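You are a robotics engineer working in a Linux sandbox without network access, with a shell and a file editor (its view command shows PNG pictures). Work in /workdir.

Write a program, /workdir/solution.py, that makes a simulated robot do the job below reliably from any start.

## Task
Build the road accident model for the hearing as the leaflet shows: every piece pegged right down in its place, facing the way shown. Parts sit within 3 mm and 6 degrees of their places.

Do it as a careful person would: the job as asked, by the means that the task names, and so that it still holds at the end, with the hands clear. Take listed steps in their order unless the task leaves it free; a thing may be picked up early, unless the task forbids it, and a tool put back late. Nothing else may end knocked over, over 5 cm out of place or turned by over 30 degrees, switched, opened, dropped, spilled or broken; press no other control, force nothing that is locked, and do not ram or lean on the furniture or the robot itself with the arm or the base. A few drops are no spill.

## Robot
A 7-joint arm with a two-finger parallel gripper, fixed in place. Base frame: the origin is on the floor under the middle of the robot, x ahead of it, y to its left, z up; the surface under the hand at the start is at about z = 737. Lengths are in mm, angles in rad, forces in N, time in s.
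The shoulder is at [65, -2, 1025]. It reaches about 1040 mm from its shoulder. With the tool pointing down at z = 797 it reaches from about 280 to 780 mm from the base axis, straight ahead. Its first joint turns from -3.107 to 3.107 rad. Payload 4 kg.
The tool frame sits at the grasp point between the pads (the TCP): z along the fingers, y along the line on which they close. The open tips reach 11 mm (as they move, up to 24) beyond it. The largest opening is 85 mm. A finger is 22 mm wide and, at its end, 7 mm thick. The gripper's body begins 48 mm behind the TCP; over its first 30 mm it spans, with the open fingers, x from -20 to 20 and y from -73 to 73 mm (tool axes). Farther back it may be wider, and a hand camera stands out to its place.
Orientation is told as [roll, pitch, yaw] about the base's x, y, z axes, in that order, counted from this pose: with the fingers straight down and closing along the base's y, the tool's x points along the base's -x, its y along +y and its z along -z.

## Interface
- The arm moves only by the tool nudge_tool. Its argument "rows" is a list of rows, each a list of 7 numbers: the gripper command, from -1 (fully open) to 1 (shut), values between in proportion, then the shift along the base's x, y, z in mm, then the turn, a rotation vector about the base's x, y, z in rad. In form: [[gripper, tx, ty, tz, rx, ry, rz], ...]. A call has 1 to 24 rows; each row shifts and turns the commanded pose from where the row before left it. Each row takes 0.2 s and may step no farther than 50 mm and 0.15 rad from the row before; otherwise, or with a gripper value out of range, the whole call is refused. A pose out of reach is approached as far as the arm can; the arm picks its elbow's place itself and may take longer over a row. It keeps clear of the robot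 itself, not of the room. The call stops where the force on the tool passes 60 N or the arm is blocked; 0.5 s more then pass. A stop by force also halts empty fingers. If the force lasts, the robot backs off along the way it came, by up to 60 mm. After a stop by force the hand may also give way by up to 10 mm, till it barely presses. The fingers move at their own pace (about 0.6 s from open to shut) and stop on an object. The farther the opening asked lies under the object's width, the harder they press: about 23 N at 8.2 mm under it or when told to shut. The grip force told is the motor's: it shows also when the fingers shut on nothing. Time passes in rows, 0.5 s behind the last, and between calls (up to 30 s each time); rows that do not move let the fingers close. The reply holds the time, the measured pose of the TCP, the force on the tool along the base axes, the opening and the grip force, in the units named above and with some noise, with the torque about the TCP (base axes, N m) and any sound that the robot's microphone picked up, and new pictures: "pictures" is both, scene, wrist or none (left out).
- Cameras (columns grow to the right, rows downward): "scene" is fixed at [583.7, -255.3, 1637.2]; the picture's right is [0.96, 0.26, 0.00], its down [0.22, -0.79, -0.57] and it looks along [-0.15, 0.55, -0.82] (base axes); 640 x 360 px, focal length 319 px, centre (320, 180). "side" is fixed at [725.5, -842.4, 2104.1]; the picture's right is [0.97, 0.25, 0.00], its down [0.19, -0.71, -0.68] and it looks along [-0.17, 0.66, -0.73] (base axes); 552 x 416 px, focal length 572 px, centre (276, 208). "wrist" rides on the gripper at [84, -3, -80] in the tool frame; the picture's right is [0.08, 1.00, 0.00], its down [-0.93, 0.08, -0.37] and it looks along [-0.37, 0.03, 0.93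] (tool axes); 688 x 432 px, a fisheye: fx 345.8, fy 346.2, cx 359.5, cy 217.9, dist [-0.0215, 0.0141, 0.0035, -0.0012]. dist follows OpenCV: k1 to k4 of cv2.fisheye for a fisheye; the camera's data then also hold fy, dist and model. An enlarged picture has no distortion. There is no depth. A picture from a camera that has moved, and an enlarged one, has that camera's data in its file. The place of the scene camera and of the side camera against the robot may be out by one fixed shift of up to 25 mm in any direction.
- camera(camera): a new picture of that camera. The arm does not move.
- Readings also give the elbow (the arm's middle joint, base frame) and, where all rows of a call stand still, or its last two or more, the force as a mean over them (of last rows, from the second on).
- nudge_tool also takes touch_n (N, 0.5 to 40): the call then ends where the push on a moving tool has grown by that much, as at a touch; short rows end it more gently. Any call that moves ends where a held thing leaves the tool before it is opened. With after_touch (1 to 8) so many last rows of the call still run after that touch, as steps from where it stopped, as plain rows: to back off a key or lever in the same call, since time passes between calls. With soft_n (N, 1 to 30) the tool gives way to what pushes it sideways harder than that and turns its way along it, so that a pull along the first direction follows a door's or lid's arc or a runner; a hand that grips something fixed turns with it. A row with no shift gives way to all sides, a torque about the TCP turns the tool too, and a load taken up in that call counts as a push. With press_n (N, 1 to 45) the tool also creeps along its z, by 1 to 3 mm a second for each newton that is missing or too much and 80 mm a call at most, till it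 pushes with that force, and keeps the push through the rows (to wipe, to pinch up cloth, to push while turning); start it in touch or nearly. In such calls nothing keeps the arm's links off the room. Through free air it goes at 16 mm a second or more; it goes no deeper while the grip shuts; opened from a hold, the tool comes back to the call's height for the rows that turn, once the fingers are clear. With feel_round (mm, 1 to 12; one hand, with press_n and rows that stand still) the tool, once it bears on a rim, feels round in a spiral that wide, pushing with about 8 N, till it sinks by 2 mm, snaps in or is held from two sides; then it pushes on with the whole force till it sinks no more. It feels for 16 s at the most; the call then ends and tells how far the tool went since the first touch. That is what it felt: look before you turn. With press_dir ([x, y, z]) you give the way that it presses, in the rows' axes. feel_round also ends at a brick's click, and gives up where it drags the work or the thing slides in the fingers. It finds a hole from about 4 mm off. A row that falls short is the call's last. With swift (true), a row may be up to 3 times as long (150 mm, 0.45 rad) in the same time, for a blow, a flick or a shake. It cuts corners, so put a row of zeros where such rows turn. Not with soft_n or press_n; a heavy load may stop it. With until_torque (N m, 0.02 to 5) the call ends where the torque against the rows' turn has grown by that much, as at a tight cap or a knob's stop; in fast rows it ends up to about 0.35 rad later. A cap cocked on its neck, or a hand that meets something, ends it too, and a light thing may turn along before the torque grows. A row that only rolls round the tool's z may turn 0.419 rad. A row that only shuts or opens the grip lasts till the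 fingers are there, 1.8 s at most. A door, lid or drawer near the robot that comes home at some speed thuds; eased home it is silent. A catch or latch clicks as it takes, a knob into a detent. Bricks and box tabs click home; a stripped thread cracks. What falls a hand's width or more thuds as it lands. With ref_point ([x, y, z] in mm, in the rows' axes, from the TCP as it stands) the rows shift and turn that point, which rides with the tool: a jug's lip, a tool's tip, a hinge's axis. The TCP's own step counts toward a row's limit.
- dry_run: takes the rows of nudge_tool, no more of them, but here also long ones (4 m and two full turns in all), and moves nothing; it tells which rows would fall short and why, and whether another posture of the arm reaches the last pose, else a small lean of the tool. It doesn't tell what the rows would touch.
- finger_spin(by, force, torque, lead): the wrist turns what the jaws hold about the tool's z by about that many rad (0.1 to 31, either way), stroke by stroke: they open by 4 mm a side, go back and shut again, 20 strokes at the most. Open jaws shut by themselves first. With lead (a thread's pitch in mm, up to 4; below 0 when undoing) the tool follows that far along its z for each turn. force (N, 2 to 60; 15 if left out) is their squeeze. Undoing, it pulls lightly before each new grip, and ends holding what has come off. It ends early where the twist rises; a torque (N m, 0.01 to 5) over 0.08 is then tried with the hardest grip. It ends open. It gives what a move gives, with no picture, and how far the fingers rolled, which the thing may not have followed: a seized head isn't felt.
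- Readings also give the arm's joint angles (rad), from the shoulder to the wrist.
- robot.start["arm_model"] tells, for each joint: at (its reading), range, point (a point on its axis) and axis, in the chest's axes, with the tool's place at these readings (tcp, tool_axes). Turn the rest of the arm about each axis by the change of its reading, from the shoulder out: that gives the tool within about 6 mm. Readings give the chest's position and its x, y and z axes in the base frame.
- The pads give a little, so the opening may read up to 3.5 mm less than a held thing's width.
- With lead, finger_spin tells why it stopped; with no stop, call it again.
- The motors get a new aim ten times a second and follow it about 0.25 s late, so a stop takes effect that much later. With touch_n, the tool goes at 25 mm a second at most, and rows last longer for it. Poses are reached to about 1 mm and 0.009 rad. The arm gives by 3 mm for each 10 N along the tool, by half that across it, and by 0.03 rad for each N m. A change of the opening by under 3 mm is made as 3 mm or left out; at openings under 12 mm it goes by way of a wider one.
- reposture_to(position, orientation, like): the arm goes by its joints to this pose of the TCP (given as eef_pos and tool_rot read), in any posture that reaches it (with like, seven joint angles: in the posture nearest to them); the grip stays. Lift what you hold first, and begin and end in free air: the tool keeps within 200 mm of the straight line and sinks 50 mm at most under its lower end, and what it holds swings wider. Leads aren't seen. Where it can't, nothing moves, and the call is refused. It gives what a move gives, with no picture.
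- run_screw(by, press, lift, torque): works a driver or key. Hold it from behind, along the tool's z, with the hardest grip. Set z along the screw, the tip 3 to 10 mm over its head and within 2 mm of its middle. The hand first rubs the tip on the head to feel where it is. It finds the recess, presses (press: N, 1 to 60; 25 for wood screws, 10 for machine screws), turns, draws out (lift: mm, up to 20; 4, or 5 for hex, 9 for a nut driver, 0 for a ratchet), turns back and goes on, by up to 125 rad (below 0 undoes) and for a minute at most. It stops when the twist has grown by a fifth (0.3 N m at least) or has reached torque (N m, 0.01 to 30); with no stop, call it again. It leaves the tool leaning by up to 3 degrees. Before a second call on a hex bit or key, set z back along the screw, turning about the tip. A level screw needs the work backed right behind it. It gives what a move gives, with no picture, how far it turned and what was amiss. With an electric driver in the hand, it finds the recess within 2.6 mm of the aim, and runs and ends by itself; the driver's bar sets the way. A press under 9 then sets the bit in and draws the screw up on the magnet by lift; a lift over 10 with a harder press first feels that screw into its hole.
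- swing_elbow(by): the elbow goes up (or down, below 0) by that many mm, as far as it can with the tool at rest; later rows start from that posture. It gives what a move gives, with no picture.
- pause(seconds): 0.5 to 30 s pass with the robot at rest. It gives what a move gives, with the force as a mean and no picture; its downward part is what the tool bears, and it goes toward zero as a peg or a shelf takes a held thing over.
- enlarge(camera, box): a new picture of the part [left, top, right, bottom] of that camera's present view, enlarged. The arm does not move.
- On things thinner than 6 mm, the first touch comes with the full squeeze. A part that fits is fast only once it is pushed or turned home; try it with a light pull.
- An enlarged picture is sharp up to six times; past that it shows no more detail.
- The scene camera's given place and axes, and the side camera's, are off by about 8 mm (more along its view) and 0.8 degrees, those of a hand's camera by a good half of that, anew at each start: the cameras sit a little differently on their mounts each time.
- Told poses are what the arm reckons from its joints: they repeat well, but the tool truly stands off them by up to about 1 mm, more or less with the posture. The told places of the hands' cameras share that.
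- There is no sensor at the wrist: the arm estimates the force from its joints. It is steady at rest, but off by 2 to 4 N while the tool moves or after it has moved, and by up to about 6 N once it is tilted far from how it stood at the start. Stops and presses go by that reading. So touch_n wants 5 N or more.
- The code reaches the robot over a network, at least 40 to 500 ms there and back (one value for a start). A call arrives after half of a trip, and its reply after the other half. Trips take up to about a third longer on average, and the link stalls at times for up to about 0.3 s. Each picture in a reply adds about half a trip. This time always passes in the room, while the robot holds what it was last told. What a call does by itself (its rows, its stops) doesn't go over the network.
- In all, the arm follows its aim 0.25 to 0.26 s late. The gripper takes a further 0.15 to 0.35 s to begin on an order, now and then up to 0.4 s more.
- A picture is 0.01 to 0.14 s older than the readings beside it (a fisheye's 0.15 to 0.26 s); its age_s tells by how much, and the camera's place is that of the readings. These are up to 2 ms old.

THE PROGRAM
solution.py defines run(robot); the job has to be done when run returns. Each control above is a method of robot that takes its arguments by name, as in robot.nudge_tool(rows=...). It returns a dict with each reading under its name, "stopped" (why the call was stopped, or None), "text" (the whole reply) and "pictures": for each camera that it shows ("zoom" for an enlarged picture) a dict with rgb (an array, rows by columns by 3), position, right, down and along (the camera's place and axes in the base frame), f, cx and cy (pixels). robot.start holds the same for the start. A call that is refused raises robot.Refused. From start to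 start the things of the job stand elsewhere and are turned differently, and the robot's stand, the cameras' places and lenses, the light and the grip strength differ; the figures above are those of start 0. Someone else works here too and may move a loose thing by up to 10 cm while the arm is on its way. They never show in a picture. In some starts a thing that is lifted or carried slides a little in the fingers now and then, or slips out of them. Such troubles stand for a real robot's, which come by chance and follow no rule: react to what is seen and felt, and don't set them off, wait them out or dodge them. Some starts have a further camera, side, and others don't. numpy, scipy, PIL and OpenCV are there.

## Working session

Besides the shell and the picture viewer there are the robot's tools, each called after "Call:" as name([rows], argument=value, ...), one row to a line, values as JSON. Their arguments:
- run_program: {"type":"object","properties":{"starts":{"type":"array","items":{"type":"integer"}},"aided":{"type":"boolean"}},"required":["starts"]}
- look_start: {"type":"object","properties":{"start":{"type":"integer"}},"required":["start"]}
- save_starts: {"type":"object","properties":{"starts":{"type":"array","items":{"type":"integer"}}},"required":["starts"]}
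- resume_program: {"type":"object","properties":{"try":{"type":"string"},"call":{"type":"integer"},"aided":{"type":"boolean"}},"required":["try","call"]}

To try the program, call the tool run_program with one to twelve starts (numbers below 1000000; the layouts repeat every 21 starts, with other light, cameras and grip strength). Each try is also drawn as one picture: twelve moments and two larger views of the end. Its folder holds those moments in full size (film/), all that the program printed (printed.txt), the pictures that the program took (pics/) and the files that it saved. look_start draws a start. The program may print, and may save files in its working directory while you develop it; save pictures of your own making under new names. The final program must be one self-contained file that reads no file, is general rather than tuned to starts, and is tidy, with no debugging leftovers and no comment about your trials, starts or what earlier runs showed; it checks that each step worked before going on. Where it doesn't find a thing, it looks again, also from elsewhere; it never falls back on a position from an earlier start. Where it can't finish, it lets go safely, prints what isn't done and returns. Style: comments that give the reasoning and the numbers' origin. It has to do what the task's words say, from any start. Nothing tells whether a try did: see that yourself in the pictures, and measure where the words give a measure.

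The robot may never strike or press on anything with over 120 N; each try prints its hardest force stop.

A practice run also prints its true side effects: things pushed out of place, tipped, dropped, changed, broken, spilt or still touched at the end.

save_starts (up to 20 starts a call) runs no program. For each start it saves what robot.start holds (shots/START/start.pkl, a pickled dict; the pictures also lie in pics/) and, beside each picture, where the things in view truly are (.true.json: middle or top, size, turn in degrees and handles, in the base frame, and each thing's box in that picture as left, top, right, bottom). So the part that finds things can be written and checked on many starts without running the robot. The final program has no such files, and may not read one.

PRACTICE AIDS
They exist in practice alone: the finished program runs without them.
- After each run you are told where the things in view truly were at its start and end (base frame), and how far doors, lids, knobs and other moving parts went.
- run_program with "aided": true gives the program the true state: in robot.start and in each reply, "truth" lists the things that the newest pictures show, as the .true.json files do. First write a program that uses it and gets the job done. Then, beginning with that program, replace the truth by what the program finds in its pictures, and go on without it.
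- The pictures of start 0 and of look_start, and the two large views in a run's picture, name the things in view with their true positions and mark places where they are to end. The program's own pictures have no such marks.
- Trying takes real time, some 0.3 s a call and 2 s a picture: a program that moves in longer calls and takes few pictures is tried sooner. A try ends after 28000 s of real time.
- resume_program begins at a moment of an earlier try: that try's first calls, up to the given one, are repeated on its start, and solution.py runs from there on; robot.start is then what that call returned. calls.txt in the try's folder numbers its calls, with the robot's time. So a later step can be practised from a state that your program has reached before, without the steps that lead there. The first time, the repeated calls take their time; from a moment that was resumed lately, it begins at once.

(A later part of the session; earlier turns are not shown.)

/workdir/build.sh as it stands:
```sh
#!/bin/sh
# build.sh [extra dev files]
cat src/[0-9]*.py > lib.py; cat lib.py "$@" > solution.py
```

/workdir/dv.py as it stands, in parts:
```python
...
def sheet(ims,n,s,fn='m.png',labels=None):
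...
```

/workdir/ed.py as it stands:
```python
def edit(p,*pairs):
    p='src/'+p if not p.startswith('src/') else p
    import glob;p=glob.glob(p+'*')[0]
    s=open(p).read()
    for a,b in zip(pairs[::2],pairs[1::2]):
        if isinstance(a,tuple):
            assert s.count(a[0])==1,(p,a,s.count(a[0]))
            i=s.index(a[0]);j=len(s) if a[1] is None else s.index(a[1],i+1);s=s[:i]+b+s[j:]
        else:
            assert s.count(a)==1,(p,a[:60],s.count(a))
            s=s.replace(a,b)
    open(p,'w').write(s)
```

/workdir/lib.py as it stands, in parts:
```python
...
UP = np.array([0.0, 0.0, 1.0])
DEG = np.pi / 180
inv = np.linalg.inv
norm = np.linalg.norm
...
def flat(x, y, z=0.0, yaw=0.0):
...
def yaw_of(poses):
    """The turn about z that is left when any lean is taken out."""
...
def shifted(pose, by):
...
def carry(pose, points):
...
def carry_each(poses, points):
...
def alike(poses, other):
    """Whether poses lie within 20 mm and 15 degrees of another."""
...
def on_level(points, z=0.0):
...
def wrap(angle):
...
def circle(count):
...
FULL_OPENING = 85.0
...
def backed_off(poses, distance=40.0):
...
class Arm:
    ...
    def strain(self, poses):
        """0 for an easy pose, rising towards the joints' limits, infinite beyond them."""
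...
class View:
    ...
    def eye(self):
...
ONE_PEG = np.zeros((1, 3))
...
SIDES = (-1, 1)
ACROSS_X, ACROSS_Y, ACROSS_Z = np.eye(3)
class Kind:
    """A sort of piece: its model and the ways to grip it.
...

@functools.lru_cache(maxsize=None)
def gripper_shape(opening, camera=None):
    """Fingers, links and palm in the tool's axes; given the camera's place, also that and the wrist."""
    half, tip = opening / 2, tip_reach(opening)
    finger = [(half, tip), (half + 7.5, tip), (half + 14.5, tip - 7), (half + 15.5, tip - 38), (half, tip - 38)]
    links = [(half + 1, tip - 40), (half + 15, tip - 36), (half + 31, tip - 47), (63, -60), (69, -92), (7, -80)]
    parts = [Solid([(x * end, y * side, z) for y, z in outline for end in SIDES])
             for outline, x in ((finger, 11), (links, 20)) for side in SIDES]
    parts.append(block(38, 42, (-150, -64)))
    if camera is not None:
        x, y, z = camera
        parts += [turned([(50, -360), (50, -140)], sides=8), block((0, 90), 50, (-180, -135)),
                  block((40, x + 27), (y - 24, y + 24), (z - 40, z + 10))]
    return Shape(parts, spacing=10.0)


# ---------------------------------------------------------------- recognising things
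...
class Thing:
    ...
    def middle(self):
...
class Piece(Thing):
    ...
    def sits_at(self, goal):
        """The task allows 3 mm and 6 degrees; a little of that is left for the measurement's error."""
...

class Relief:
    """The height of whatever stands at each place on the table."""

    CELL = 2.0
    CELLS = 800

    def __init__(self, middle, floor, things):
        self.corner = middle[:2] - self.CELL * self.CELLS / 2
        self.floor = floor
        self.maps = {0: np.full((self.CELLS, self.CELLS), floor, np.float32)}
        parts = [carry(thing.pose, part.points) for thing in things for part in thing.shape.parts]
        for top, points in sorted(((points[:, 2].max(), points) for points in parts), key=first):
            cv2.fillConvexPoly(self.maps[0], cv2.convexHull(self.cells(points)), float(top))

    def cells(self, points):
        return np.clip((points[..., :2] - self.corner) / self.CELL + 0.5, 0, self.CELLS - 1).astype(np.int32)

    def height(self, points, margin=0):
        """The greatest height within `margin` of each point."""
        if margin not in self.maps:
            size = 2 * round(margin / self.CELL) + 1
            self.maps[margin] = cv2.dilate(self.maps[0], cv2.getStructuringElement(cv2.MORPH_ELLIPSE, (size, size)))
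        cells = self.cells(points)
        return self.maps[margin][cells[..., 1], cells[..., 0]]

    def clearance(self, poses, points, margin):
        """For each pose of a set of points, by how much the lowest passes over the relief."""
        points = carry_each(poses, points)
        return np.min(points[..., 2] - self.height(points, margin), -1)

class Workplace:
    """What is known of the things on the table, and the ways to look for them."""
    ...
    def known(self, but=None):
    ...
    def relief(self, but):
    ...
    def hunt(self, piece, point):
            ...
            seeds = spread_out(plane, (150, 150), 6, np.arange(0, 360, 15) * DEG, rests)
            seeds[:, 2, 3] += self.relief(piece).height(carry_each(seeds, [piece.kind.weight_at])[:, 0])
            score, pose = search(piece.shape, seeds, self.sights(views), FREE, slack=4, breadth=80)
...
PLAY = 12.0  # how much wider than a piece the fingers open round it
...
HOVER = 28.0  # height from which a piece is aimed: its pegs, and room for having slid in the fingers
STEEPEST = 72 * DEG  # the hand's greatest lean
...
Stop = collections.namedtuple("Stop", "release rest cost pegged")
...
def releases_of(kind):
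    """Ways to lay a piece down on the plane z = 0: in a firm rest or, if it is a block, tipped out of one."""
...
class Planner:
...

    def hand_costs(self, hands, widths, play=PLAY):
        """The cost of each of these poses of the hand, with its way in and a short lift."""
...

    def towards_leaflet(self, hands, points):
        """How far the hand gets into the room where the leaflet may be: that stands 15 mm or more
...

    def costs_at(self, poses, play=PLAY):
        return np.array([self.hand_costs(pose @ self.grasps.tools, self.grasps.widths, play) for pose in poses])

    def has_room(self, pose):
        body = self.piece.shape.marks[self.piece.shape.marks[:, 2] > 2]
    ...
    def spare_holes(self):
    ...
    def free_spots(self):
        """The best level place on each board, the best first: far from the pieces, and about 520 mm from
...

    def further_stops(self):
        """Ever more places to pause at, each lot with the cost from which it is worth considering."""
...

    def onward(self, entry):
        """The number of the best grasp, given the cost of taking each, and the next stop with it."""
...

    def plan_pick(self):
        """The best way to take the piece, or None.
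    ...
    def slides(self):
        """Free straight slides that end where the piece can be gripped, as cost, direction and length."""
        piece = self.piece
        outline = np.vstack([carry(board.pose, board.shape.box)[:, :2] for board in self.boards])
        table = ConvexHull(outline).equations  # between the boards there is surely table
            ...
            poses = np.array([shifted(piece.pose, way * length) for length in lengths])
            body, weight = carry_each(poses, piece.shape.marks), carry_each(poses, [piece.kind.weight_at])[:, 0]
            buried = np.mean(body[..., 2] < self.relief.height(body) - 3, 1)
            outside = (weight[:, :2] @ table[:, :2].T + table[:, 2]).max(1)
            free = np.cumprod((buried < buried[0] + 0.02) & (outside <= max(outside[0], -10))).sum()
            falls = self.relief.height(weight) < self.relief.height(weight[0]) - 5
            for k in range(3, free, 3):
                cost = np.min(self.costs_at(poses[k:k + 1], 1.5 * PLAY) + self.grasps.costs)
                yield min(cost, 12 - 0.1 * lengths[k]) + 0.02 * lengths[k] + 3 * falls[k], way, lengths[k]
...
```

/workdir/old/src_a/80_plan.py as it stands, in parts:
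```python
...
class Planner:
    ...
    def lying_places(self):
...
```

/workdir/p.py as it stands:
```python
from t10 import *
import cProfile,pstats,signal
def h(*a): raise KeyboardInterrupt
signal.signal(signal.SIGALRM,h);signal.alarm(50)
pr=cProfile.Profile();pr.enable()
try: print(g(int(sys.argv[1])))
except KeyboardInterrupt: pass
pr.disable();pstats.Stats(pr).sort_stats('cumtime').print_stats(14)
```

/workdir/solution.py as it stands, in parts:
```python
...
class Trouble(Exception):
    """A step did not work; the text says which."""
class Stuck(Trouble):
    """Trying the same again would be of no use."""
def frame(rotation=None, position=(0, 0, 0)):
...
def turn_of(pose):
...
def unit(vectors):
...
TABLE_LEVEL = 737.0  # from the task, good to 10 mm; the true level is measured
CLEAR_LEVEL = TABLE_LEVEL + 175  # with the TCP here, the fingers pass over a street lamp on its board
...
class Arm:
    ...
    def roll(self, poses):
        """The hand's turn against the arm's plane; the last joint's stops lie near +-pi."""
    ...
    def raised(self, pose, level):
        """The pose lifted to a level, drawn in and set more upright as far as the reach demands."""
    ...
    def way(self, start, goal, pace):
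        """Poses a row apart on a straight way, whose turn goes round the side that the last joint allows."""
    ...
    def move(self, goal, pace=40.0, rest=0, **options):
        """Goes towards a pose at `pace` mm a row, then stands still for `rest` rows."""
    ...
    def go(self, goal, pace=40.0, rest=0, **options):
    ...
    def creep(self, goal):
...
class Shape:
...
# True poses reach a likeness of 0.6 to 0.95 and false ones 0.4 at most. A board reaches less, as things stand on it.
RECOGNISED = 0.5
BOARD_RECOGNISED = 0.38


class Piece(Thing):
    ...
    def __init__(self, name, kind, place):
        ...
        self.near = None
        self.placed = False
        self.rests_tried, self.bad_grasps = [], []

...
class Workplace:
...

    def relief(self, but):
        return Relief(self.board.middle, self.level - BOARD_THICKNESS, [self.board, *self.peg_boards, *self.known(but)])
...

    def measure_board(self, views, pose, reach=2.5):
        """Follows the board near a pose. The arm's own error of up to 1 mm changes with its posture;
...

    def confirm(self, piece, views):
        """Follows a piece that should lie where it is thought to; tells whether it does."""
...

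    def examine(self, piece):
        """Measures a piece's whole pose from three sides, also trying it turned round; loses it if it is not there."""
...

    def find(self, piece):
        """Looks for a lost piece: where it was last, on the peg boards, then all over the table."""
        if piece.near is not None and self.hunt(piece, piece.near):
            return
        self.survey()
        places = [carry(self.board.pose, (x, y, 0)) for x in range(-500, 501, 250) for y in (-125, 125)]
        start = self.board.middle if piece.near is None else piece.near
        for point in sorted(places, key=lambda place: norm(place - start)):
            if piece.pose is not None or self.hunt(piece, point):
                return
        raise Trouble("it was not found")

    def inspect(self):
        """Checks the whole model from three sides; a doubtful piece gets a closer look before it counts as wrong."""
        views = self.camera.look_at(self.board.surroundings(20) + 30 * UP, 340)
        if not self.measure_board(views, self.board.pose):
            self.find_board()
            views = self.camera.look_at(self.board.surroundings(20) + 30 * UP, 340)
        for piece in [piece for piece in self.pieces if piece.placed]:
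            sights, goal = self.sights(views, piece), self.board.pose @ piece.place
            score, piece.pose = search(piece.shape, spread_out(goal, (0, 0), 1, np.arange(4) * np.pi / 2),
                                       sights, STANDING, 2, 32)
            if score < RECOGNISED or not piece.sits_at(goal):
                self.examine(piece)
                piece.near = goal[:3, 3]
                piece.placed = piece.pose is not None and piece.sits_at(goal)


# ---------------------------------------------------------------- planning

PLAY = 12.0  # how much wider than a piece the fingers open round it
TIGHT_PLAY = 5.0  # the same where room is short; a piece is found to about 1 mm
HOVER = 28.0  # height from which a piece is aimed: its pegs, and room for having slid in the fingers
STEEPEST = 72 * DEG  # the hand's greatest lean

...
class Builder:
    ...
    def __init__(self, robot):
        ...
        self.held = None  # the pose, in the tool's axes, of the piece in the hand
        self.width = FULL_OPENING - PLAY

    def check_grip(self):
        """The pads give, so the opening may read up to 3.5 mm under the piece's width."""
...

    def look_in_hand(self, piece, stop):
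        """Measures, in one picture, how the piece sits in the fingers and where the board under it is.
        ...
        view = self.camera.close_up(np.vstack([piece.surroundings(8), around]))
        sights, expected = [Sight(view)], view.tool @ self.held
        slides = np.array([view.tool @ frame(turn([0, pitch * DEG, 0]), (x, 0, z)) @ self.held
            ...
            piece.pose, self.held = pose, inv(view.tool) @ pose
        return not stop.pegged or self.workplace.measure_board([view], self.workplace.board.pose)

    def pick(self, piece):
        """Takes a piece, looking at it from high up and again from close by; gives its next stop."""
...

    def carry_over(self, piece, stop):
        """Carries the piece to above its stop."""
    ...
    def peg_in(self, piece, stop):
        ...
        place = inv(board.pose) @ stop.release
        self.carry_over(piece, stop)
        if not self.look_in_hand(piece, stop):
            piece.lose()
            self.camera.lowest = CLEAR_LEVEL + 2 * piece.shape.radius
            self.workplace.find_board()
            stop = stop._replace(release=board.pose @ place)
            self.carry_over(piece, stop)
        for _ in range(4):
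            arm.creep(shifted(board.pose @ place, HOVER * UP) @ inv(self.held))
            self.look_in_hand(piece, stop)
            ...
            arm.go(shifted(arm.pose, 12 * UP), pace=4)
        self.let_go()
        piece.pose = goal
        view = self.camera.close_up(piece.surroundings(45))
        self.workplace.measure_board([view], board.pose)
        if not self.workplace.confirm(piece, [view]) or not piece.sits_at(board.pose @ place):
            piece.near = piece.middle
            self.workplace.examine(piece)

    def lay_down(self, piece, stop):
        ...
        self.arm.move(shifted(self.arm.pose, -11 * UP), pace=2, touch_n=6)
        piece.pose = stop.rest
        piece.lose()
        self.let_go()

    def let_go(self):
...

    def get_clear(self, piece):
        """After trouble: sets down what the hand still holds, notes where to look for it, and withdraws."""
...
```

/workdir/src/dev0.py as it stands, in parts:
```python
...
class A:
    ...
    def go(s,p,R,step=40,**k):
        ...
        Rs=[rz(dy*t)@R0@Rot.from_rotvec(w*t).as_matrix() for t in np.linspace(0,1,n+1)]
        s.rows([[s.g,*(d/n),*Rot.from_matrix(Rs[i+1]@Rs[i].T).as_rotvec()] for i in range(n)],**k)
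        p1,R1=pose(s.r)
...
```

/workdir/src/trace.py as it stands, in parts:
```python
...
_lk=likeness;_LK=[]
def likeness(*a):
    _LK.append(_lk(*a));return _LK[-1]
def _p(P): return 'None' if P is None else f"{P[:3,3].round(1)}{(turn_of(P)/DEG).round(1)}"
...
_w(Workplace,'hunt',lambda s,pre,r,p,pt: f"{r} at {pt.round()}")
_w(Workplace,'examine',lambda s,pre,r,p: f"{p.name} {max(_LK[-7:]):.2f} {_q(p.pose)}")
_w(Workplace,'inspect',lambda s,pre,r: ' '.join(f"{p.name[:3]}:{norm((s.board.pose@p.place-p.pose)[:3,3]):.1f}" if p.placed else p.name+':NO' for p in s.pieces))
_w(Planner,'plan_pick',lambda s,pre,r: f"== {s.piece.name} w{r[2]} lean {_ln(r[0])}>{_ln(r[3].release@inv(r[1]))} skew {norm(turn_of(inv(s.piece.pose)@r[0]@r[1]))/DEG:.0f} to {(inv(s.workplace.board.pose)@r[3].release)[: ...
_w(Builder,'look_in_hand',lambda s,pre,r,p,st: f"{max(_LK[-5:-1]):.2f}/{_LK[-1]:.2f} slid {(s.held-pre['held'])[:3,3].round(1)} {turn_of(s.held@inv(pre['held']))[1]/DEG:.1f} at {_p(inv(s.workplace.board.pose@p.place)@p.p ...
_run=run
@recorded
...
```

```bash
cd /workdir && python - <<'E'
from ed import edit
edit('70_',("class Relief:","class Workplace:"),'''class Relief:
    """The height of whatever stands at each place on the table."""

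    CELL = 2.0
    CELLS = 800

    def __init__(self, middle, floor, things):
        self.to_cells = (flat(self.CELLS / 2, self.CELLS / 2) @ np.diag([1 / self.CELL, 1 / self.CELL, 1, 1])
                         @ flat(*-middle[:2]))
        self.floor = floor
        self.maps = {0: np.full((self.CELLS, self.CELLS), floor, np.float32)}
        parts = [carry(self.to_cells @ thing.pose, part.points) for thing in things for part in thing.shape.parts]
        for top, points in sorted(((points[:, 2].max(), points) for points in parts), key=first):
            cv2.fillConvexPoly(self.maps[0], cv2.convexHull(np.int32(points[:, :2])), float(top))

    def heights_over(self, poses, points, margin=0):
        """For each pose and point, how far it lies above everything within `margin` of it."""
        if margin not in self.maps:
            size = 2 * round(margin / self.CELL) + 1
            self.maps[margin] = cv2.dilate(self.maps[0], cv2.getStructuringElement(cv2.MORPH_ELLIPSE, (size, size)))
        x, y, z = np.float32(self.to_cells[:3] @ poses).transpose(1, 0, 2) @ np.float32(on_level(points, 1).T)
        return z - self.maps[margin].take(np.int32(y) * self.CELLS + np.int32(x), mode="clip")

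    def clearance(self, poses, points, margin):
        return self.heights_over(poses, points, margin).min(1)


''',"seeds[:, 2, 3] += self.relief(piece).height(carry_each(seeds, [piece.kind.weight_at])[:, 0])",
"""under_weight = seeds.copy()
            under_weight[:, 2] = 0
            seeds[:, 2, 3] -= self.relief(piece).clearance(under_weight, [piece.kind.weight_at], 0)""")
edit('80_',("    def hand_costs(","    def towards_leaflet"),'''    def open_costs(self, hands, widths, play, ground):
        """The cost of each of these poses of the hand, with its way in and a short lift, over bare ground."""
        lean = np.arccos(np.clip(-hands[:, 2, 2], -1, 1))
        costs = np.where(lean < STEEPEST, 0.8 * lean + 1.5 * lean ** 2, np.inf)
        for width in np.unique(widths):
            some = np.nonzero(np.isfinite(costs) & (widths == width))[0]
            lowest = np.min(hands[some, 2] @ on_level(hand_corners(width, play, self.eye), 1).T, 1)
            costs[some[lowest < ground + 2]] = np.inf
        some = np.isfinite(costs)
        poses = hands[some]
        costs[some] += self.arm.strain(np.array([poses, backed_off(poses), flat(0, 0, HOVER) @ poses])).max(0)
        return costs

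    def hand_costs(self, hands, widths, play=PLAY):
        """The same among the things on the table: 2 mm of room are needed and 8 mm are wished for."""
        costs = self.open_costs(hands, widths, play, self.relief.floor)
        for width in np.unique(widths):
            some = np.nonzero(np.isfinite(costs) & (widths == width))[0]
            points = hand_points(width, play, self.eye)
            for poses in (hands, backed_off(hands)):
                blocked = self.relief.clearance(poses[some], points, 2) < 2
                costs[some[blocked]], some = np.inf, some[~blocked]
            costs[some] += np.clip(1 - self.relief.clearance(hands[some], points, 8) / 4, 0, 1.5)
            costs[some] += np.clip(self.towards_leaflet(hands[some], points) / 15, 0, 6)
        return costs

''',("@functools.lru_cache(maxsize=None)\ndef hand_points","@functools.lru_cache(maxsize=None)\ndef grasps_of"),'''@functools.lru_cache(maxsize=None)
def hand_corners(width, play, eye):
    """The hand's outermost points, opened round a piece and shut on it; the finger tips then reach farther."""
    return np.vstack([gripper_shape(min(width + play, FULL_OPENING), eye).hull, gripper_shape(width).hull])


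@functools.lru_cache(maxsize=None)
def hand_points(width, play, eye):
    """Those, and points all over the hand."""
    hand = gripper_shape(min(width + play, FULL_OPENING), eye)
    boxes = [part.points for part in hand.parts if len(part.points) == 8]
    faces = [(a + b) / 2 for box in boxes for a, b in itertools.combinations(box, 2)]
    return np.vstack([hand_corners(width, play, eye), hand.marks, faces])


''',("    def onward(","    def plan_pick"),'''    def route(self, entry, stops, goals):
        """The cost of the cheapest way to one of the first `goals` stops, its first grasp's number and first stop.

        All stops are costed as if on bare ground; only those on the best way are checked among the things."""
        tools, widths, reluctance = self.grasps
        # A later grasp has to leave room for the piece being measured a little lower than planned.
        poses = [(stop.release, shifted(stop.rest, -UP)) for stop in stops]
        put, take = (np.array([self.open_costs(pose @ tools, widths, PLAY, self.workplace.level) for pose in series])
                     for series in zip(*poses))
        pause = np.array([stop.cost + self.REGRASP for stop in stops])
        checked = set()
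        while True:
            # What is left to do from each stop, by up to four more grasps.
            left = np.where(np.arange(len(stops)) < goals, 0, np.inf)
            for _ in range(4):
                left = np.minimum(left, pause + np.min(take + (reluctance + np.min(put + left[:, None], 0)), 1))
            steps = []
            while not steps or steps[-1][1] >= goals:
                costs = (take[steps[-1][1]] + reluctance if steps else entry) + put + left[:, None]
                steps.append((costs.min(), *np.unravel_index(costs.argmin(), costs.shape)))
            cost, stop, number = steps[0]
            fresh = {step[1] for step in steps} - checked
            if not fresh:
                return cost, number, stops[stop]
            for k in fresh:
                put[k], take[k] = (self.hand_costs(pose @ tools, widths) for pose in poses[k])
            checked |= fresh

    def onward(self, entry):
        """The number of the best grasp, given the cost of taking each, and the next stop with it."""
        homes = [self.workplace.board.pose @ self.piece.place @ flat(0, 0, 0, twin) for twin in self.piece.kind.twins]
        stops = [Stop(home, home, 0, True) for home in homes]
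        cost, number, stop = self.route(entry, stops, len(homes))
        if cost > 2 * self.REGRASP:
            stops += self.untried(self.spare_holes())
            cost, number, stop = self.route(entry, stops, len(homes))
        for rank, spot in enumerate(self.free_spots()):
            if cost > 4 * self.REGRASP * (2 * rank + 1):
                lying = self.route(entry, stops + self.untried(self.lying_places(spot)), len(homes))
                cost, number, stop = min((cost, number, stop), lying, key=first)
        return (number, stop) if cost < np.inf else (None, None)

''',("    def further_stops(","    def route("),'''    def lying_places(self, spot):
        planes = [spot @ flat(0, 0, 0, yaw * DEG) for yaw in range(0, 360, 45)]
        return [Stop(plane @ stop.release, plane @ stop.rest, stop.cost + 3, False)
                for plane in planes for stop in releases_of(self.piece.kind)]

    def untried(self, stops):
        """Leaving out where the piece has been set down twice before keeps it from going round in circles."""
        return [stop for stop in stops if sum(alike(stop.rest, rest) for rest in self.piece.rests_tried) < 2]

''',("    def costs_at(","    def has_room"),"",
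("            body, weight = carry_each(poses","            outside ="),'''            weight = carry_each(poses, [piece.kind.weight_at])[:, 0]
            buried = np.mean(self.relief.heights_over(poses, piece.shape.marks) < -3, 1)
''',"            falls = self.relief.height(weight) < self.relief.height(weight[0]) - 5\n","""            height = self.relief.clearance(poses, [piece.kind.weight_at], 0)
            falls = height > height[0] + 5
""","self.costs_at(poses[k:k + 1], 1.5 * PLAY) + self.grasps.costs","self.hand_costs(poses[k] @ tools, widths, 1.5 * PLAY) + reluctance",
"""        piece = self.piece
        outline""","""        piece, (tools, widths, reluctance) = self.piece, self.grasps
        outline""")
E
./build.sh; python p.py 0 | cut -c1-130
```

```text
Traceback (most recent call last):
  File "/workdir/p.py", line 6, in <module>
    try: print(g(int(sys.argv[1])))
               ~^^^^^^^^^^^^^^^^^^
  File "/workdir/t10.py", line 17, in g
    B,W,p,dice,d=scenario(n);t0=time.time();return d+solve(W,p,dice)+f' t{time.time()-t0:.0f}'
                 ~~~~~~~~^^^
  File "/workdir/t10.py", line 13, in scenario
    P=settle(W,p,flat(*xy,0,yaw)@rest)
  File "/workdir/t6.py", line 20, in settle
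    pts=carry(pose,p.shape.marks);R=Relief(W.board.middle,W.level-18,[W.board,*W.peg_boards]);return shifted(pose,UP*(R.height(pts)-pts[:,2]).max())
                                                                                                                      ^^^^^^^^
AttributeError: 'Relief' object has no attribute 'height'
```

```bash
cd /workdir && python - <<'E'
from ed import edit
edit('70_',"""under_weight = seeds.copy()
            under_weight[:, 2] = 0
            seeds[:, 2, 3] -= self.relief(piece).clearance(under_weight, [piece.kind.weight_at], 0)""","""# Each seed is lifted onto whatever lies under its centre of weight.
            seeds[:, 2, 3] -= self.relief(piece).clearance(np.diag([1, 1, 0, 1]) @ seeds, [piece.kind.weight_at], 0)""")
E
sed -i 's/UP\*(R.height(pts)-pts\[:,2\]).max())/-UP*R.clearance([pose],p.shape.marks,0)[0])/' t6.py; ./build.sh; python p.py 0 | cut -c1-130 | head -18;  time timeout 450 python t10.py 'range(100)' > mc.txt; wc -l mc.txt; grep -E 'FAIL|LOOP' mc.txt; grep -c shove mc.txt
```

```text
0 tree [-0.1  0.8 -0.6] [-334.   80.   34.] gap 87: shove16+shove16+shove16+shove16+shove16+shove16+shove15+shove16+LOOP t45
         2658516 function calls (2658433 primitive calls) in 44.877 seconds

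   Ordered by: cumulative time
   List reduced from 446 to 14 due to restriction <14>

   ncalls  tottime  percall  cumtime  percall filename:lineno(function)
        1    0.001    0.001   44.878   44.878 /workdir/t10.py:16(g)
        1    0.009    0.009   44.655   44.655 /workdir/t6.py:21(solve)
        8    0.150    0.019   27.790    3.474 /workdir/lib.py:1407(plan_pick)
        8    0.035    0.004   26.184    3.273 /workdir/lib.py:1393(onward)
       40    0.368    0.009   25.971    0.649 /workdir/lib.py:1365(route)
      120    3.667    0.031   21.962    0.183 /workdir/lib.py:1372(<genexpr>)
    10599    3.503    0.000   21.718    0.002 /workdir/lib.py:1295(open_costs)
     1959    0.426    0.000   19.009    0.010 /workdir/lib.py:1308(hand_costs)
        8    0.055    0.007   15.576    1.947 /workdir/lib.py:1444(plan_shove)
  932/907    0.004    0.000   14.995    0.017 {built-in method builtins.sorted}
     1278    0.878    0.001   14.988    0.012 /workdir/lib.py:1426(slides)
100 mc.txt
0 tree [-0.1  0.8 -0.6] [-334.   80.   34.] gap 87: shove16+shove16+shove16+shove16+shove16+shove16+shove15+shove16+LOOP t41
7 tree [-0.1  0.8 -0.6] [ 192. -127.   34.] gap 32: shove16+shove15+shove15+shove15+shove15+shove15+shove16+shove15+LOOP t33
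12 traffic light [ 0.  1. -0.] [-15.  58.   7.] gap 2: FAIL t3
13 tree [-0.  0. -1.] [ 123. -100.   46.] gap 55: shove16+shove16+shove16+shove16+shove16+shove16+shove16+shove16+LOOP t70
15 tree [-0.  0. -1.] [ 154. -149.   37.] gap 26: shove15+shove15+shove16+shove16+shove16+shove16+shove16+shove16+LOOP t38
26 tree [-0.1  0.8 -0.6] [-364.   69.   34.] gap 108: shove16+shove16+shove16+shove15+shove16+shove15+shove16+shove16+LOOP t38
32 tree [1.  0.1 0. ] [-120.  -52.   20.] gap 14: shove15+FAIL t13
33 tree [-0.1  0.8 -0.6] [-130.  -53.   34.] gap 11: shove16+shove16+shove15+shove16+shove15+shove15+shove15+shove15+LOOP t41
45 tree [-0.1  0.8 -0.6] [-94. -31.  34.] gap 10: shove16+shove16+shove15+shove16+shove16+FAIL t28
52 tree [-0.1  0.8 -0.6] [-74. -84.  34.] gap 0: shove16+FAIL t10
55 tree [-0.  0. -1.] [143. -93.  46.] gap 8: shove15+shove15+shove15+shove16+shove16+shove16+shove15+shove16+LOOP t42
66 tree [-0.  0. -1.] [  63. -114.   46.] gap 11: shove16+shove15+shove16+shove15+shove16+shove16+shove16+shove16+LOOP t52
72 tree [-0.  0. -1.] [-357.  -26.   46.] gap 143: shove16+shove16+shove16+shove16+shove16+shove16+shove16+shove16+LOOP t67
80 tree [-0.  0. -1.] [-440.   15.   46.] gap 215: shove16+shove16+shove16+shove16+shove16+shove16+shove16+shove16+LOOP t51
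84 traffic light [-1.  0. -0.] [98. 62.  7.] gap 14: shove31+FAIL t3
89 tree [-0.1  0.8 -0.6] [ 81. -96.  34.] gap 29: shove16+shove16+shove16+shove16+shove16+shove15+shove15+shove16+LOOP t34
90 traffic light [ 0.  1. -0.] [-38.  77.   7.] gap 7: shove30+shove30+shove16+shove31+FAIL t9
93 tree [-0.  0. -1.] [-115.  -70.   46.] gap 10: FAIL t7
99 tree [-0.1  0.8 -0.6] [234. -56.  34.] gap 40: shove16+shove16+shove16+shove16+shove16+shove16+shove16+shove16+LOOP t40
19
real	6m8.916s
user	11m24.173s
sys	0m15.403s
```

```bash
cd /workdir && python - <<'E'
from ed import edit
edit('80_',"""        axes = [side * way for way in np.eye(3) for side in SIDES if abs(rest[2, :3] @ way) < 0.7]
""","""        ways = np.eye(3)[:2 if kind.round else 3]  # a round piece may roll
        axes = [side * way for way in ways for side in SIDES if abs(rest[2, :3] @ way) < 0.7]
""")
edit('55_',"""        self.pegs, self.grips, self.twins = pegs, grips, twins
""","""        self.pegs, self.grips, self.twins, self.round = pegs, grips, twins, len(twins) > 2
""","""    return Kind(parts, ONE_PEG, [(ACROSS_X, (0, 0, 60), 14, 0), (ACROSS_Y, (0, -0.3, 60), 12.6, 0.5)])


def round_grips(z, width, reluctance):
    return [(way, (0, 0, z), width, reluctance) for way in on_level(circle(24)[:12])]
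""","""    grips = [(ACROSS_X, (0, 0, 60), 14, 0), (ACROSS_Y, (0, -0.3, 60), 12.6, 0.5)]
    return Kind(parts, ONE_PEG, grips + round_grips(28, 5, 4, 2) + round_grips(2, 15.8, 5, 2))
""","def traffic_light():","""def round_grips(z, width, reluctance, count):
    return [(way, (0, 0, z), width, reluctance) for way in on_level(circle(2 * count)[:count])]


def traffic_light():""","round_grips(60, 5.4, 3)[::3])","round_grips(60, 5.4, 3, 4) + round_grips(16, 12, 4, 4))",
"round_grips(56, 40, 0), tuple","round_grips(56, 40, 0, 12) + round_grips(19, 8.4, 4, 6), tuple")
edit('70_',("    def sits_at(","class Relief"),'''    def sits_at(self, goal):
        """Pegs that are right down in their holes fix a piece far more closely than the task's 3 mm,
        so sideways it is enough to tell the right holes from others."""
        miss = inv(goal) @ self.pose
        turned_by = 0 if self.kind.round else abs(wrap(yaw_of(miss) - np.array(self.kind.twins))).min()
        down = abs(carry(miss, self.kind.pegs)[:, 2] + 1).max() < 3.5
        return down and norm(miss[:2, 3]) < 4 and turned_by < 4.5 * DEG and miss[2, 2] > np.cos(4.5 * DEG)


''')
E
cat >> t10.py <<'E'
def show(ns):
    ims=[]
    for n in ns:
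        B,W,p,dice,d=scenario(n);print(d+solve(W,p,dice));R=Relief(p.middle,W.level-18,[W.board,*W.peg_boards,*W.known(p)]);O=Relief(p.middle,0,[p])
        im=np.repeat(((R.maps[0]-W.level+30)*2)[...,None],3,2);im[O.maps[0]>0]=(255,0,0);ims.append(im[330:470,330:470][::-1])
    sheet(ims,4,280,labels=ns)
E
./build.sh; time timeout 570 python t10.py 'range(130)' > mc.txt; wc -l mc.txt; grep -E 'FAIL|LOOP|shove' mc.txt
```

```text
130 mc.txt
90 traffic light [ 0.  1. -0.] [-38.  77.   7.] gap 7: shove30+w5:10>11L0.0+w14:44>48+w14:0 t4
97 red car [-0.  -0.5  0.8] [-208. -111.    0.] gap 21: shove75+shove75+shove75+w34:28/sk7>6 t1
115 traffic light [-1.  0. -0.] [-120.   52.    7.] gap 8: FAIL t3
real	1m52.313s
user	3m29.635s
sys	0m10.724s
```

```bash
cd /workdir && python - <<'E'
from ed import edit
edit('70_',("    def measure_board(","    def confirm("),'''    def measure_board(self, views, wide=False):
        """Follows the board in these pictures; wide ones are also searched, in case it has been moved.

        The arm's own error of up to 1 mm changes with its posture; measuring from the posture
        in which a piece goes in takes it out."""
        shape, sights = self.board.shape, self.sights(views)
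        last = flat(*self.board.pose[:2, 3], self.level, yaw_of(self.board.pose))
        # Most of the board lies outside a close picture, so only what is in view counts.
        judge = functools.partial(likeness, shape, sights=sights, doubt=0.02, count=1000)
        pose = fit(shape, last, sights, NUDGED)
        if wide and judge(pose) < 0.8:
            other = search(shape, spread_out(last, (130, 130), 7, np.arange(-45, 46, 3) * DEG), sights, STANDING, 5)[1]
            pose = other if judge(other) > judge(pose) + 0.1 else pose
        found = judge(pose) > RECOGNISED
        if found:
            self.move_board(pose)
        return found

    def find_board(self):
        for hint in self.hints_of_board():
            pose = self.overlook(self.board.shape, hint, [])
            if pose is None:
                continue
            if self.camera.gain is None:
                if self.calibrate(pose):
                    return
            else:
                self.move_board(pose)
                if self.measure_board(self.camera.look_at(self.board.surroundings(10), 340)):
                    return
        raise Stuck("the junction board was not found")

    def survey(self):
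        """Finds the boards, and the pieces that stand pegged on the peg boards."""
        waiting = [piece for piece in self.pieces if piece.pose is None or not piece.rests_tried]
        for piece in waiting:
            piece.lose()
        self.find_board()
        self.peg_boards, pictures = [], []
        for point in self.round_about(self.board.middle, (-0.6, 0.6, -0.9, 0.9, -0.3, 0.3, -1.3, 1.3)):
            pose = self.overlook(self.peg_board_shape, point, [self.board, *self.peg_boards])
            if pose is not None:
                self.peg_boards.append(Thing(self.peg_board_shape, pose))
                pictures.append(self.camera.look_at(self.peg_boards[-1].surroundings(15) + 35 * UP, 310))
            if len(self.peg_boards) == 2:
                break
        for piece in waiting:
            # Pairs of holes run along a peg board's edges; a single peg turns freely.
            yaws = np.arange(0, 360 / len(piece.kind.twins), 90 if len(piece.kind.pegs) == 2 else 30) * DEG
            found = [search(piece.shape, spread_out(board.pose, PEG_BOARD_HALF - 15, 4.5, yaws),
                            self.sights(views), STANDING) for board, views in zip(self.peg_boards, pictures) if views]
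            score, pose = max(found, key=first, default=(0, None))
            piece.pose = pose if score > RECOGNISED else None

''',("    def examine(","    def find(self"),'''    def resting_poses(self, piece, point, half_width, step):
        """All ways to lie on the ground, or to stand in holes, round a point."""
        rests = [np.eye(4), piece.kind.lying(np.eye(3)), *piece.kind.rests]
        poses = spread_out(flat(*point[:2]), (half_width, half_width), step, np.arange(0, 360, 15) * DEG, rests)
        # Each is lifted onto whatever lies under its centre of weight.
        flattened = np.diag(np.float32([1, 1, 0, 1])) @ poses
        poses[:, 2, 3] -= self.relief(piece).clearance(flattened, [piece.kind.weight_at], 0)
        return poses

    def examine(self, piece):
        """Measures a piece's whole pose from three sides; loses the piece if it is not about where it should be."""
        shape, middle = piece.shape, piece.middle
        views = self.camera.look_at(piece.surroundings(35), 240)
        if not views:
            return piece.lose()
        if self.board.shape.gap(carry(inv(self.board.pose), [middle]) * [1, 1, 0])[0] < 1:
            self.measure_board(views)
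        sights = self.sights(views, piece)
        pose = fit(shape, piece.pose, sights, FREE)
        found = [(likeness(shape, pose, sights), pose),
                 search(shape, self.resting_poses(piece, middle, 28, 4), sights, FREE, 3, 48)]
        if max(map(first, found)) < CERTAIN:
            # It may lean on something, in any way: 3000 random turns lie about 10 degrees apart.
            turns = [frame(axes, UP * rise) @ frame(None, -shape.middle)
                     for axes in Rotation.random(3000, 0).as_matrix() for rise in range(-10, 26, 7)]
            found.append(search(shape, spread_out(flat(*middle), (14, 14), 7, [0], turns), sights, FREE, 4.5, 96))
        score, piece.pose = max(found, key=first)
        if score < RECOGNISED:
            piece.lose()

    def hunt(self, piece, point):
        """Looks round a point for a piece lying in any way; tells whether it was found."""
        views = self.camera.look_at(on_level(point[:2] + 190 * circle(8), self.level), 340, slant=0.4)
        if views:
            seeds = self.resting_poses(piece, point, 150, 6)
            score, pose = search(piece.shape, seeds, self.sights(views), FREE, slack=4, breadth=80)
            if score > 0.25:  # a doubtful find is still worth a closer look
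                piece.pose = pose
                self.examine(piece)
        return piece.pose is not None

''',("    def find(self",None),'''    def find(self, piece):
        """Looks for a lost piece: where it was last, on the peg boards, then all over the table."""
        start = self.board.middle if piece.near is None else piece.near
        if piece.near is not None and self.hunt(piece, start):
            return
        self.survey()
        places = [carry(self.board.pose, (x, y, 0)) for x in range(-500, 501, 250) for y in (-125, 125)]
        for point in sorted(places, key=lambda place: norm(place - start)):
            if piece.pose is not None or self.hunt(piece, point):
                return
        piece.near, piece.missing = start, True

    def find_all(self):
        """No move is planned while a piece that could be in the way is unaccounted for."""
        for piece in self.pieces:
            if piece.pose is None and not piece.missing:
                self.find(piece)

    def inspect(self):
        """Checks the whole model from three sides; a doubtful piece gets a closer look before it counts as wrong."""
        views = self.camera.look_at(self.board.surroundings(20) + 30 * UP, 340)
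        if not self.measure_board(views, wide=True):
            self.find_board()
            views = self.camera.look_at(self.board.surroundings(20) + 30 * UP, 340)
        for piece in [piece for piece in self.pieces if piece.placed]:
            facings = spread_out(piece.pose, (0, 0), 1, np.arange(4) * np.pi / 2)
            score, piece.pose = search(piece.shape, facings, self.sights(views, piece), STANDING, 2, 32)
            if score < RECOGNISED or not self.is_home(piece):
                piece.placed = False
                self.examine(piece)
                piece.placed = self.is_home(piece)


''',"    def relief(self, but):",'''    def is_home(self, piece):
        return piece.pose is not None and piece.sits_at(self.board.pose @ piece.place)

    def relief(self, but):''',"        self.placed = False\n        self.rests","        self.placed = self.missing = False\n        self.rests",
"RECOGNISED = 0.5\nBOARD","RECOGNISED = 0.5\nCERTAIN = 0.7\nBOARD")
edit('90_',("    def look_in_hand(","        sights, expected"),'''    def look_in_hand(self, piece, stop, wide=False):
        """Measures, in one picture, how the piece sits in the fingers and where the board under it is.

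        Tells whether the board was seen."""
        self.check_grip()
        piece.pose = self.arm.pose @ self.held
        around = carry(stop.release, on_level((150 if wide else 70) * circle(8))) if stop.pegged else piece.middle
        view = self.camera.close_up(np.vstack([piece.surroundings(8), around]))
''',"self.workplace.measure_board([view], self.workplace.board.pose)","self.workplace.measure_board([view], wide)",
("    def pick(self","    def carry_over"),'''    def check_place(self, piece, views):
        if views and not self.workplace.confirm(piece, views):
            raise Trouble("it is not where it was seen")

    def pick(self, piece, plan):
        """Takes a piece, looking at it from high up and again from close by."""
        arm = self.arm
        grasp = inv(piece.pose) @ plan.hand
        arm.opening_asked = FULL_OPENING
        self.check_place(piece, self.camera.look_at(piece.surroundings(20), 230, [arm.roll(plan.hand)], 0.35))
        arm.opening_asked = min(plan.opening, FULL_OPENING)
        arm.go(arm.raised(backed_off(piece.pose @ grasp), CLEAR_LEVEL))
        arm.creep(backed_off(piece.pose @ grasp))
        self.check_place(piece, [self.camera.close_up(piece.surroundings(10))])
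        piece.bad_grasps.append(inv(plan.held))  # until it has proved good
        arm.creep(piece.pose @ grasp)
        arm.grip(0)
        self.held, self.width = plan.held, plan.width
        piece.rests_tried.append(piece.pose)
        if abs(turn_of(grasp @ plan.held)).max() < DEG:
            self.held = shifted(plan.held, (inv(arm.pose) @ piece.pose - plan.held)[:3, 3] * [1, 0, 1])
        # Pegs come out along their own line, anything else straight up.
        along = (arm.pose @ self.held)[:3, 2]
        arm.go(shifted(arm.pose, 14 * (along if along[2] > 0.9 else UP)), pace=4)
        self.check_grip()
        piece.bad_grasps.pop()

    def shove(self, piece, start, end):
        """Pushes a piece along with the shut fingers; it weighs under 2 N, so 8 N mean that it has run into something."""
        self.arm.rise(CLEAR_LEVEL)
        self.arm.grip(0)
        self.arm.go(self.arm.raised(start, CLEAR_LEVEL))
        self.arm.creep(start)
        self.arm.move(end, pace=5, touch_n=8)
        self.arm.move(shifted(self.arm.pose, 4 * unit((start - end)[:3, 3])), pace=5)
        piece.pose = shifted(piece.pose, (self.arm.pose - start)[:3, 3])
        self.arm.rise(CLEAR_LEVEL)
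        self.arm.opening_asked = FULL_OPENING
        self.workplace.examine(piece)

''',("        self.carry_over(piece, stop)\n        if not self.look","        for _ in range(4)"),'''        self.carry_over(piece, stop)
        if not self.look_in_hand(piece, stop, wide=True):
            piece.lose()
            self.camera.lowest = CLEAR_LEVEL + 2 * piece.shape.radius
            self.workplace.find_board()
        if norm((board.pose @ place - stop.release)[:3, 3]) > 5 or piece.pose is None:
            stop = stop._replace(release=board.pose @ place)
            self.carry_over(piece, stop)
''',"""        self.workplace.measure_board([view], board.pose)
""","""        self.workplace.measure_board([view])
""","""            piece.near = piece.middle
            self.workplace.examine""","""            self.workplace.examine""","""        piece.pose = stop.rest
        piece.lose()
        self.let_go()
""","""        self.let_go()
        piece.pose = stop.rest
        self.workplace.examine(piece)
""",("    def get_clear(",None),'''    def recover(self, piece):
        """After trouble: sets down what the hand still holds, withdraws, and forgets what may no longer be true."""
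        slipped = False
        if self.held is not None:
            self.arm.grip(0)
            slipped = self.arm.opening < 3
            if not slipped:
                self.arm.move(shifted(self.arm.pose, (TABLE_LEVEL - self.arm.pose[2, 3]) * UP), pace=20, touch_n=7)
            piece.pose = self.arm.pose @ self.held
            self.let_go()
        piece.lose()
        self.arm.move(self.arm.raised(self.arm.pose, CLEAR_LEVEL), pace=15)
        self.arm.opening_asked = FULL_OPENING
        self.surveyed &= slipped

    def bring(self, piece):
        """Works on one piece till it is seen in its place; a fallen one may need several grasps."""
        workplace = self.workplace
        for _ in range(16):
            try:
                if not self.surveyed:
                    workplace.survey()
                    self.surveyed = True
                workplace.find_all()
                piece.placed = workplace.is_home(piece)
                if piece.placed:
                    return
                if piece.pose is None:
                    raise Stuck("it was not found")
                planner = Planner(workplace, piece)
                plan = planner.plan_pick()
                if plan is None:
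                    self.shove(piece, *planner.plan_shove())
                else:
                    self.pick(piece, plan)
                    (self.peg_in if plan.stop.pegged else self.lay_down)(piece, plan.stop)
            except Trouble as trouble:
                print(f"{piece.name}: {trouble}")
                if self.held is not None or not isinstance(trouble, Stuck):
                    self.recover(piece)
                if isinstance(trouble, Stuck):
                    return

    def build(self):
        """A piece that was left over gets further tries, as its neighbours have gone by then."""
        pieces = self.workplace.pieces
        self.workplace.survey()
        for _ in range(3):
            for piece in pieces:
                if not piece.placed:
                    piece.missing = False
                    self.bring(piece)
            self.workplace.inspect()
            if all(piece.placed for piece in pieces):
                return


def run(robot):
    builder = Builder(robot)
    try:
        builder.build()
    except Trouble as trouble:
        print(f"Stopped: {trouble}.")
    left = [piece.name for piece in builder.workplace.pieces if not piece.placed]
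    print(f"Not in place: {', '.join(left)}." if left else "The model is built.")
''',"        self.width = FULL_OPENING - PLAY\n","        self.width = FULL_OPENING - PLAY\n        self.surveyed = True  # whether the last survey is still to be trusted\n")
edit('trace',"def likeness(*a):\n    _LK.append(_lk(*a));return _LK[-1]","def likeness(*a,**k):\n    r=_lk(*a,**k);(_BK if k else _LK).append(r);return r\n_BK=[0]",
("_w(Planner,'plan_pick'","_run=run"),'''_w(Planner,'plan_pick',lambda s,pre,r: f"== {s.piece.name} "+('None' if r is None else f"w{r.width}/{r.opening:.0f} lean {_ln(r.hand)}>{_ln(r.stop.release@inv(r.held))} skew {norm(turn_of(inv(s.piece.pose)@r.hand@r.held))/DEG:.0f} to {(inv(s.workplace.board.pose)@r.stop.release)[:2,3].round()} {'' if r.stop.pegged else r.stop.release[2,:3].round(2)}"))
_w(Planner,'plan_shove',lambda s,pre,r: f"{(r[1]-r[0])[:3,3].round()} lean {_ln(r[0])}")
_w(Builder,'look_in_hand',lambda s,pre,r,p,st,**k: f"{max(_LK[-4:]):.2f}/{_BK[-1]:.2f} slid {(s.held-pre['held'])[:3,3].round(1)} {turn_of(s.held@inv(pre['held']))[1]/DEG:.1f} at {_p(inv(s.workplace.board.pose@p.place)@p.pose)}")
for _n in ('pick','peg_in','lay_down','shove'): _w(Builder,_n,lambda *a: None)
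''',"max(_LK[-7:]):.2f} {_q(p.pose)}","max(_LK[-7:]):.2f} {_q(p.pose)} t{_tm.process_time():.0f}")
E
cat > src/stress.py <<'E'
# dev only: opens the fingers on the way, to practise the recovery
_co=Builder.carry_over;_DROPPED=set()
def _carry(self,piece,stop):
    dice=_ST.setdefault('dice',np.random.default_rng(int(abs(self.workplace.board.pose[0,3])*1000)))
    if id(piece) in _DROPPED or dice.random()>.6:
        _DROPPED.add(id(piece));return _co(self,piece,stop)
    _DROPPED.add(id(piece));arm=self.arm
    goal=shifted(stop.release,HOVER*UP)@inv(self.held)
    level=Planner(self.workplace,piece).travel_level(arm.pose,goal,self.held,self.width)
    arm.rise(level);way=arm.way(arm.pose,arm.raised(goal,level),10)
    arm.go(way[int(np.clip(dice.uniform(-.15,1.15),0,1)*(len(way)-1))],pace=30)
    _t('DROP',piece.name);arm.grip(self.width+12)
    arm.go(shifted(arm.pose,0*UP));arm.move(arm.raised(arm.pose,CLEAR_LEVEL))
    raise Trouble('practice drop')
Builder.carry_over=_carry
E
./build.sh src/rec.py src/trace.py src/stress.py; python -m pyflakes solution.py 2>&1 | head; python -c "import solution"
(nohup python t10.py 'range(130,700)' > mc.txt 2>&1 &)
```

```text
python3.13: No module named pyflakes
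```

```bash
cd /workdir && (nohup sh -c 'for i in $(seq 1 40); do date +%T; ps -eo rss,pcpu,args --sort=-rss | head -4 | cut -c1-90; sleep 120; done' > mon.txt 2>&1 &); echo ok
```

```text
ok
```

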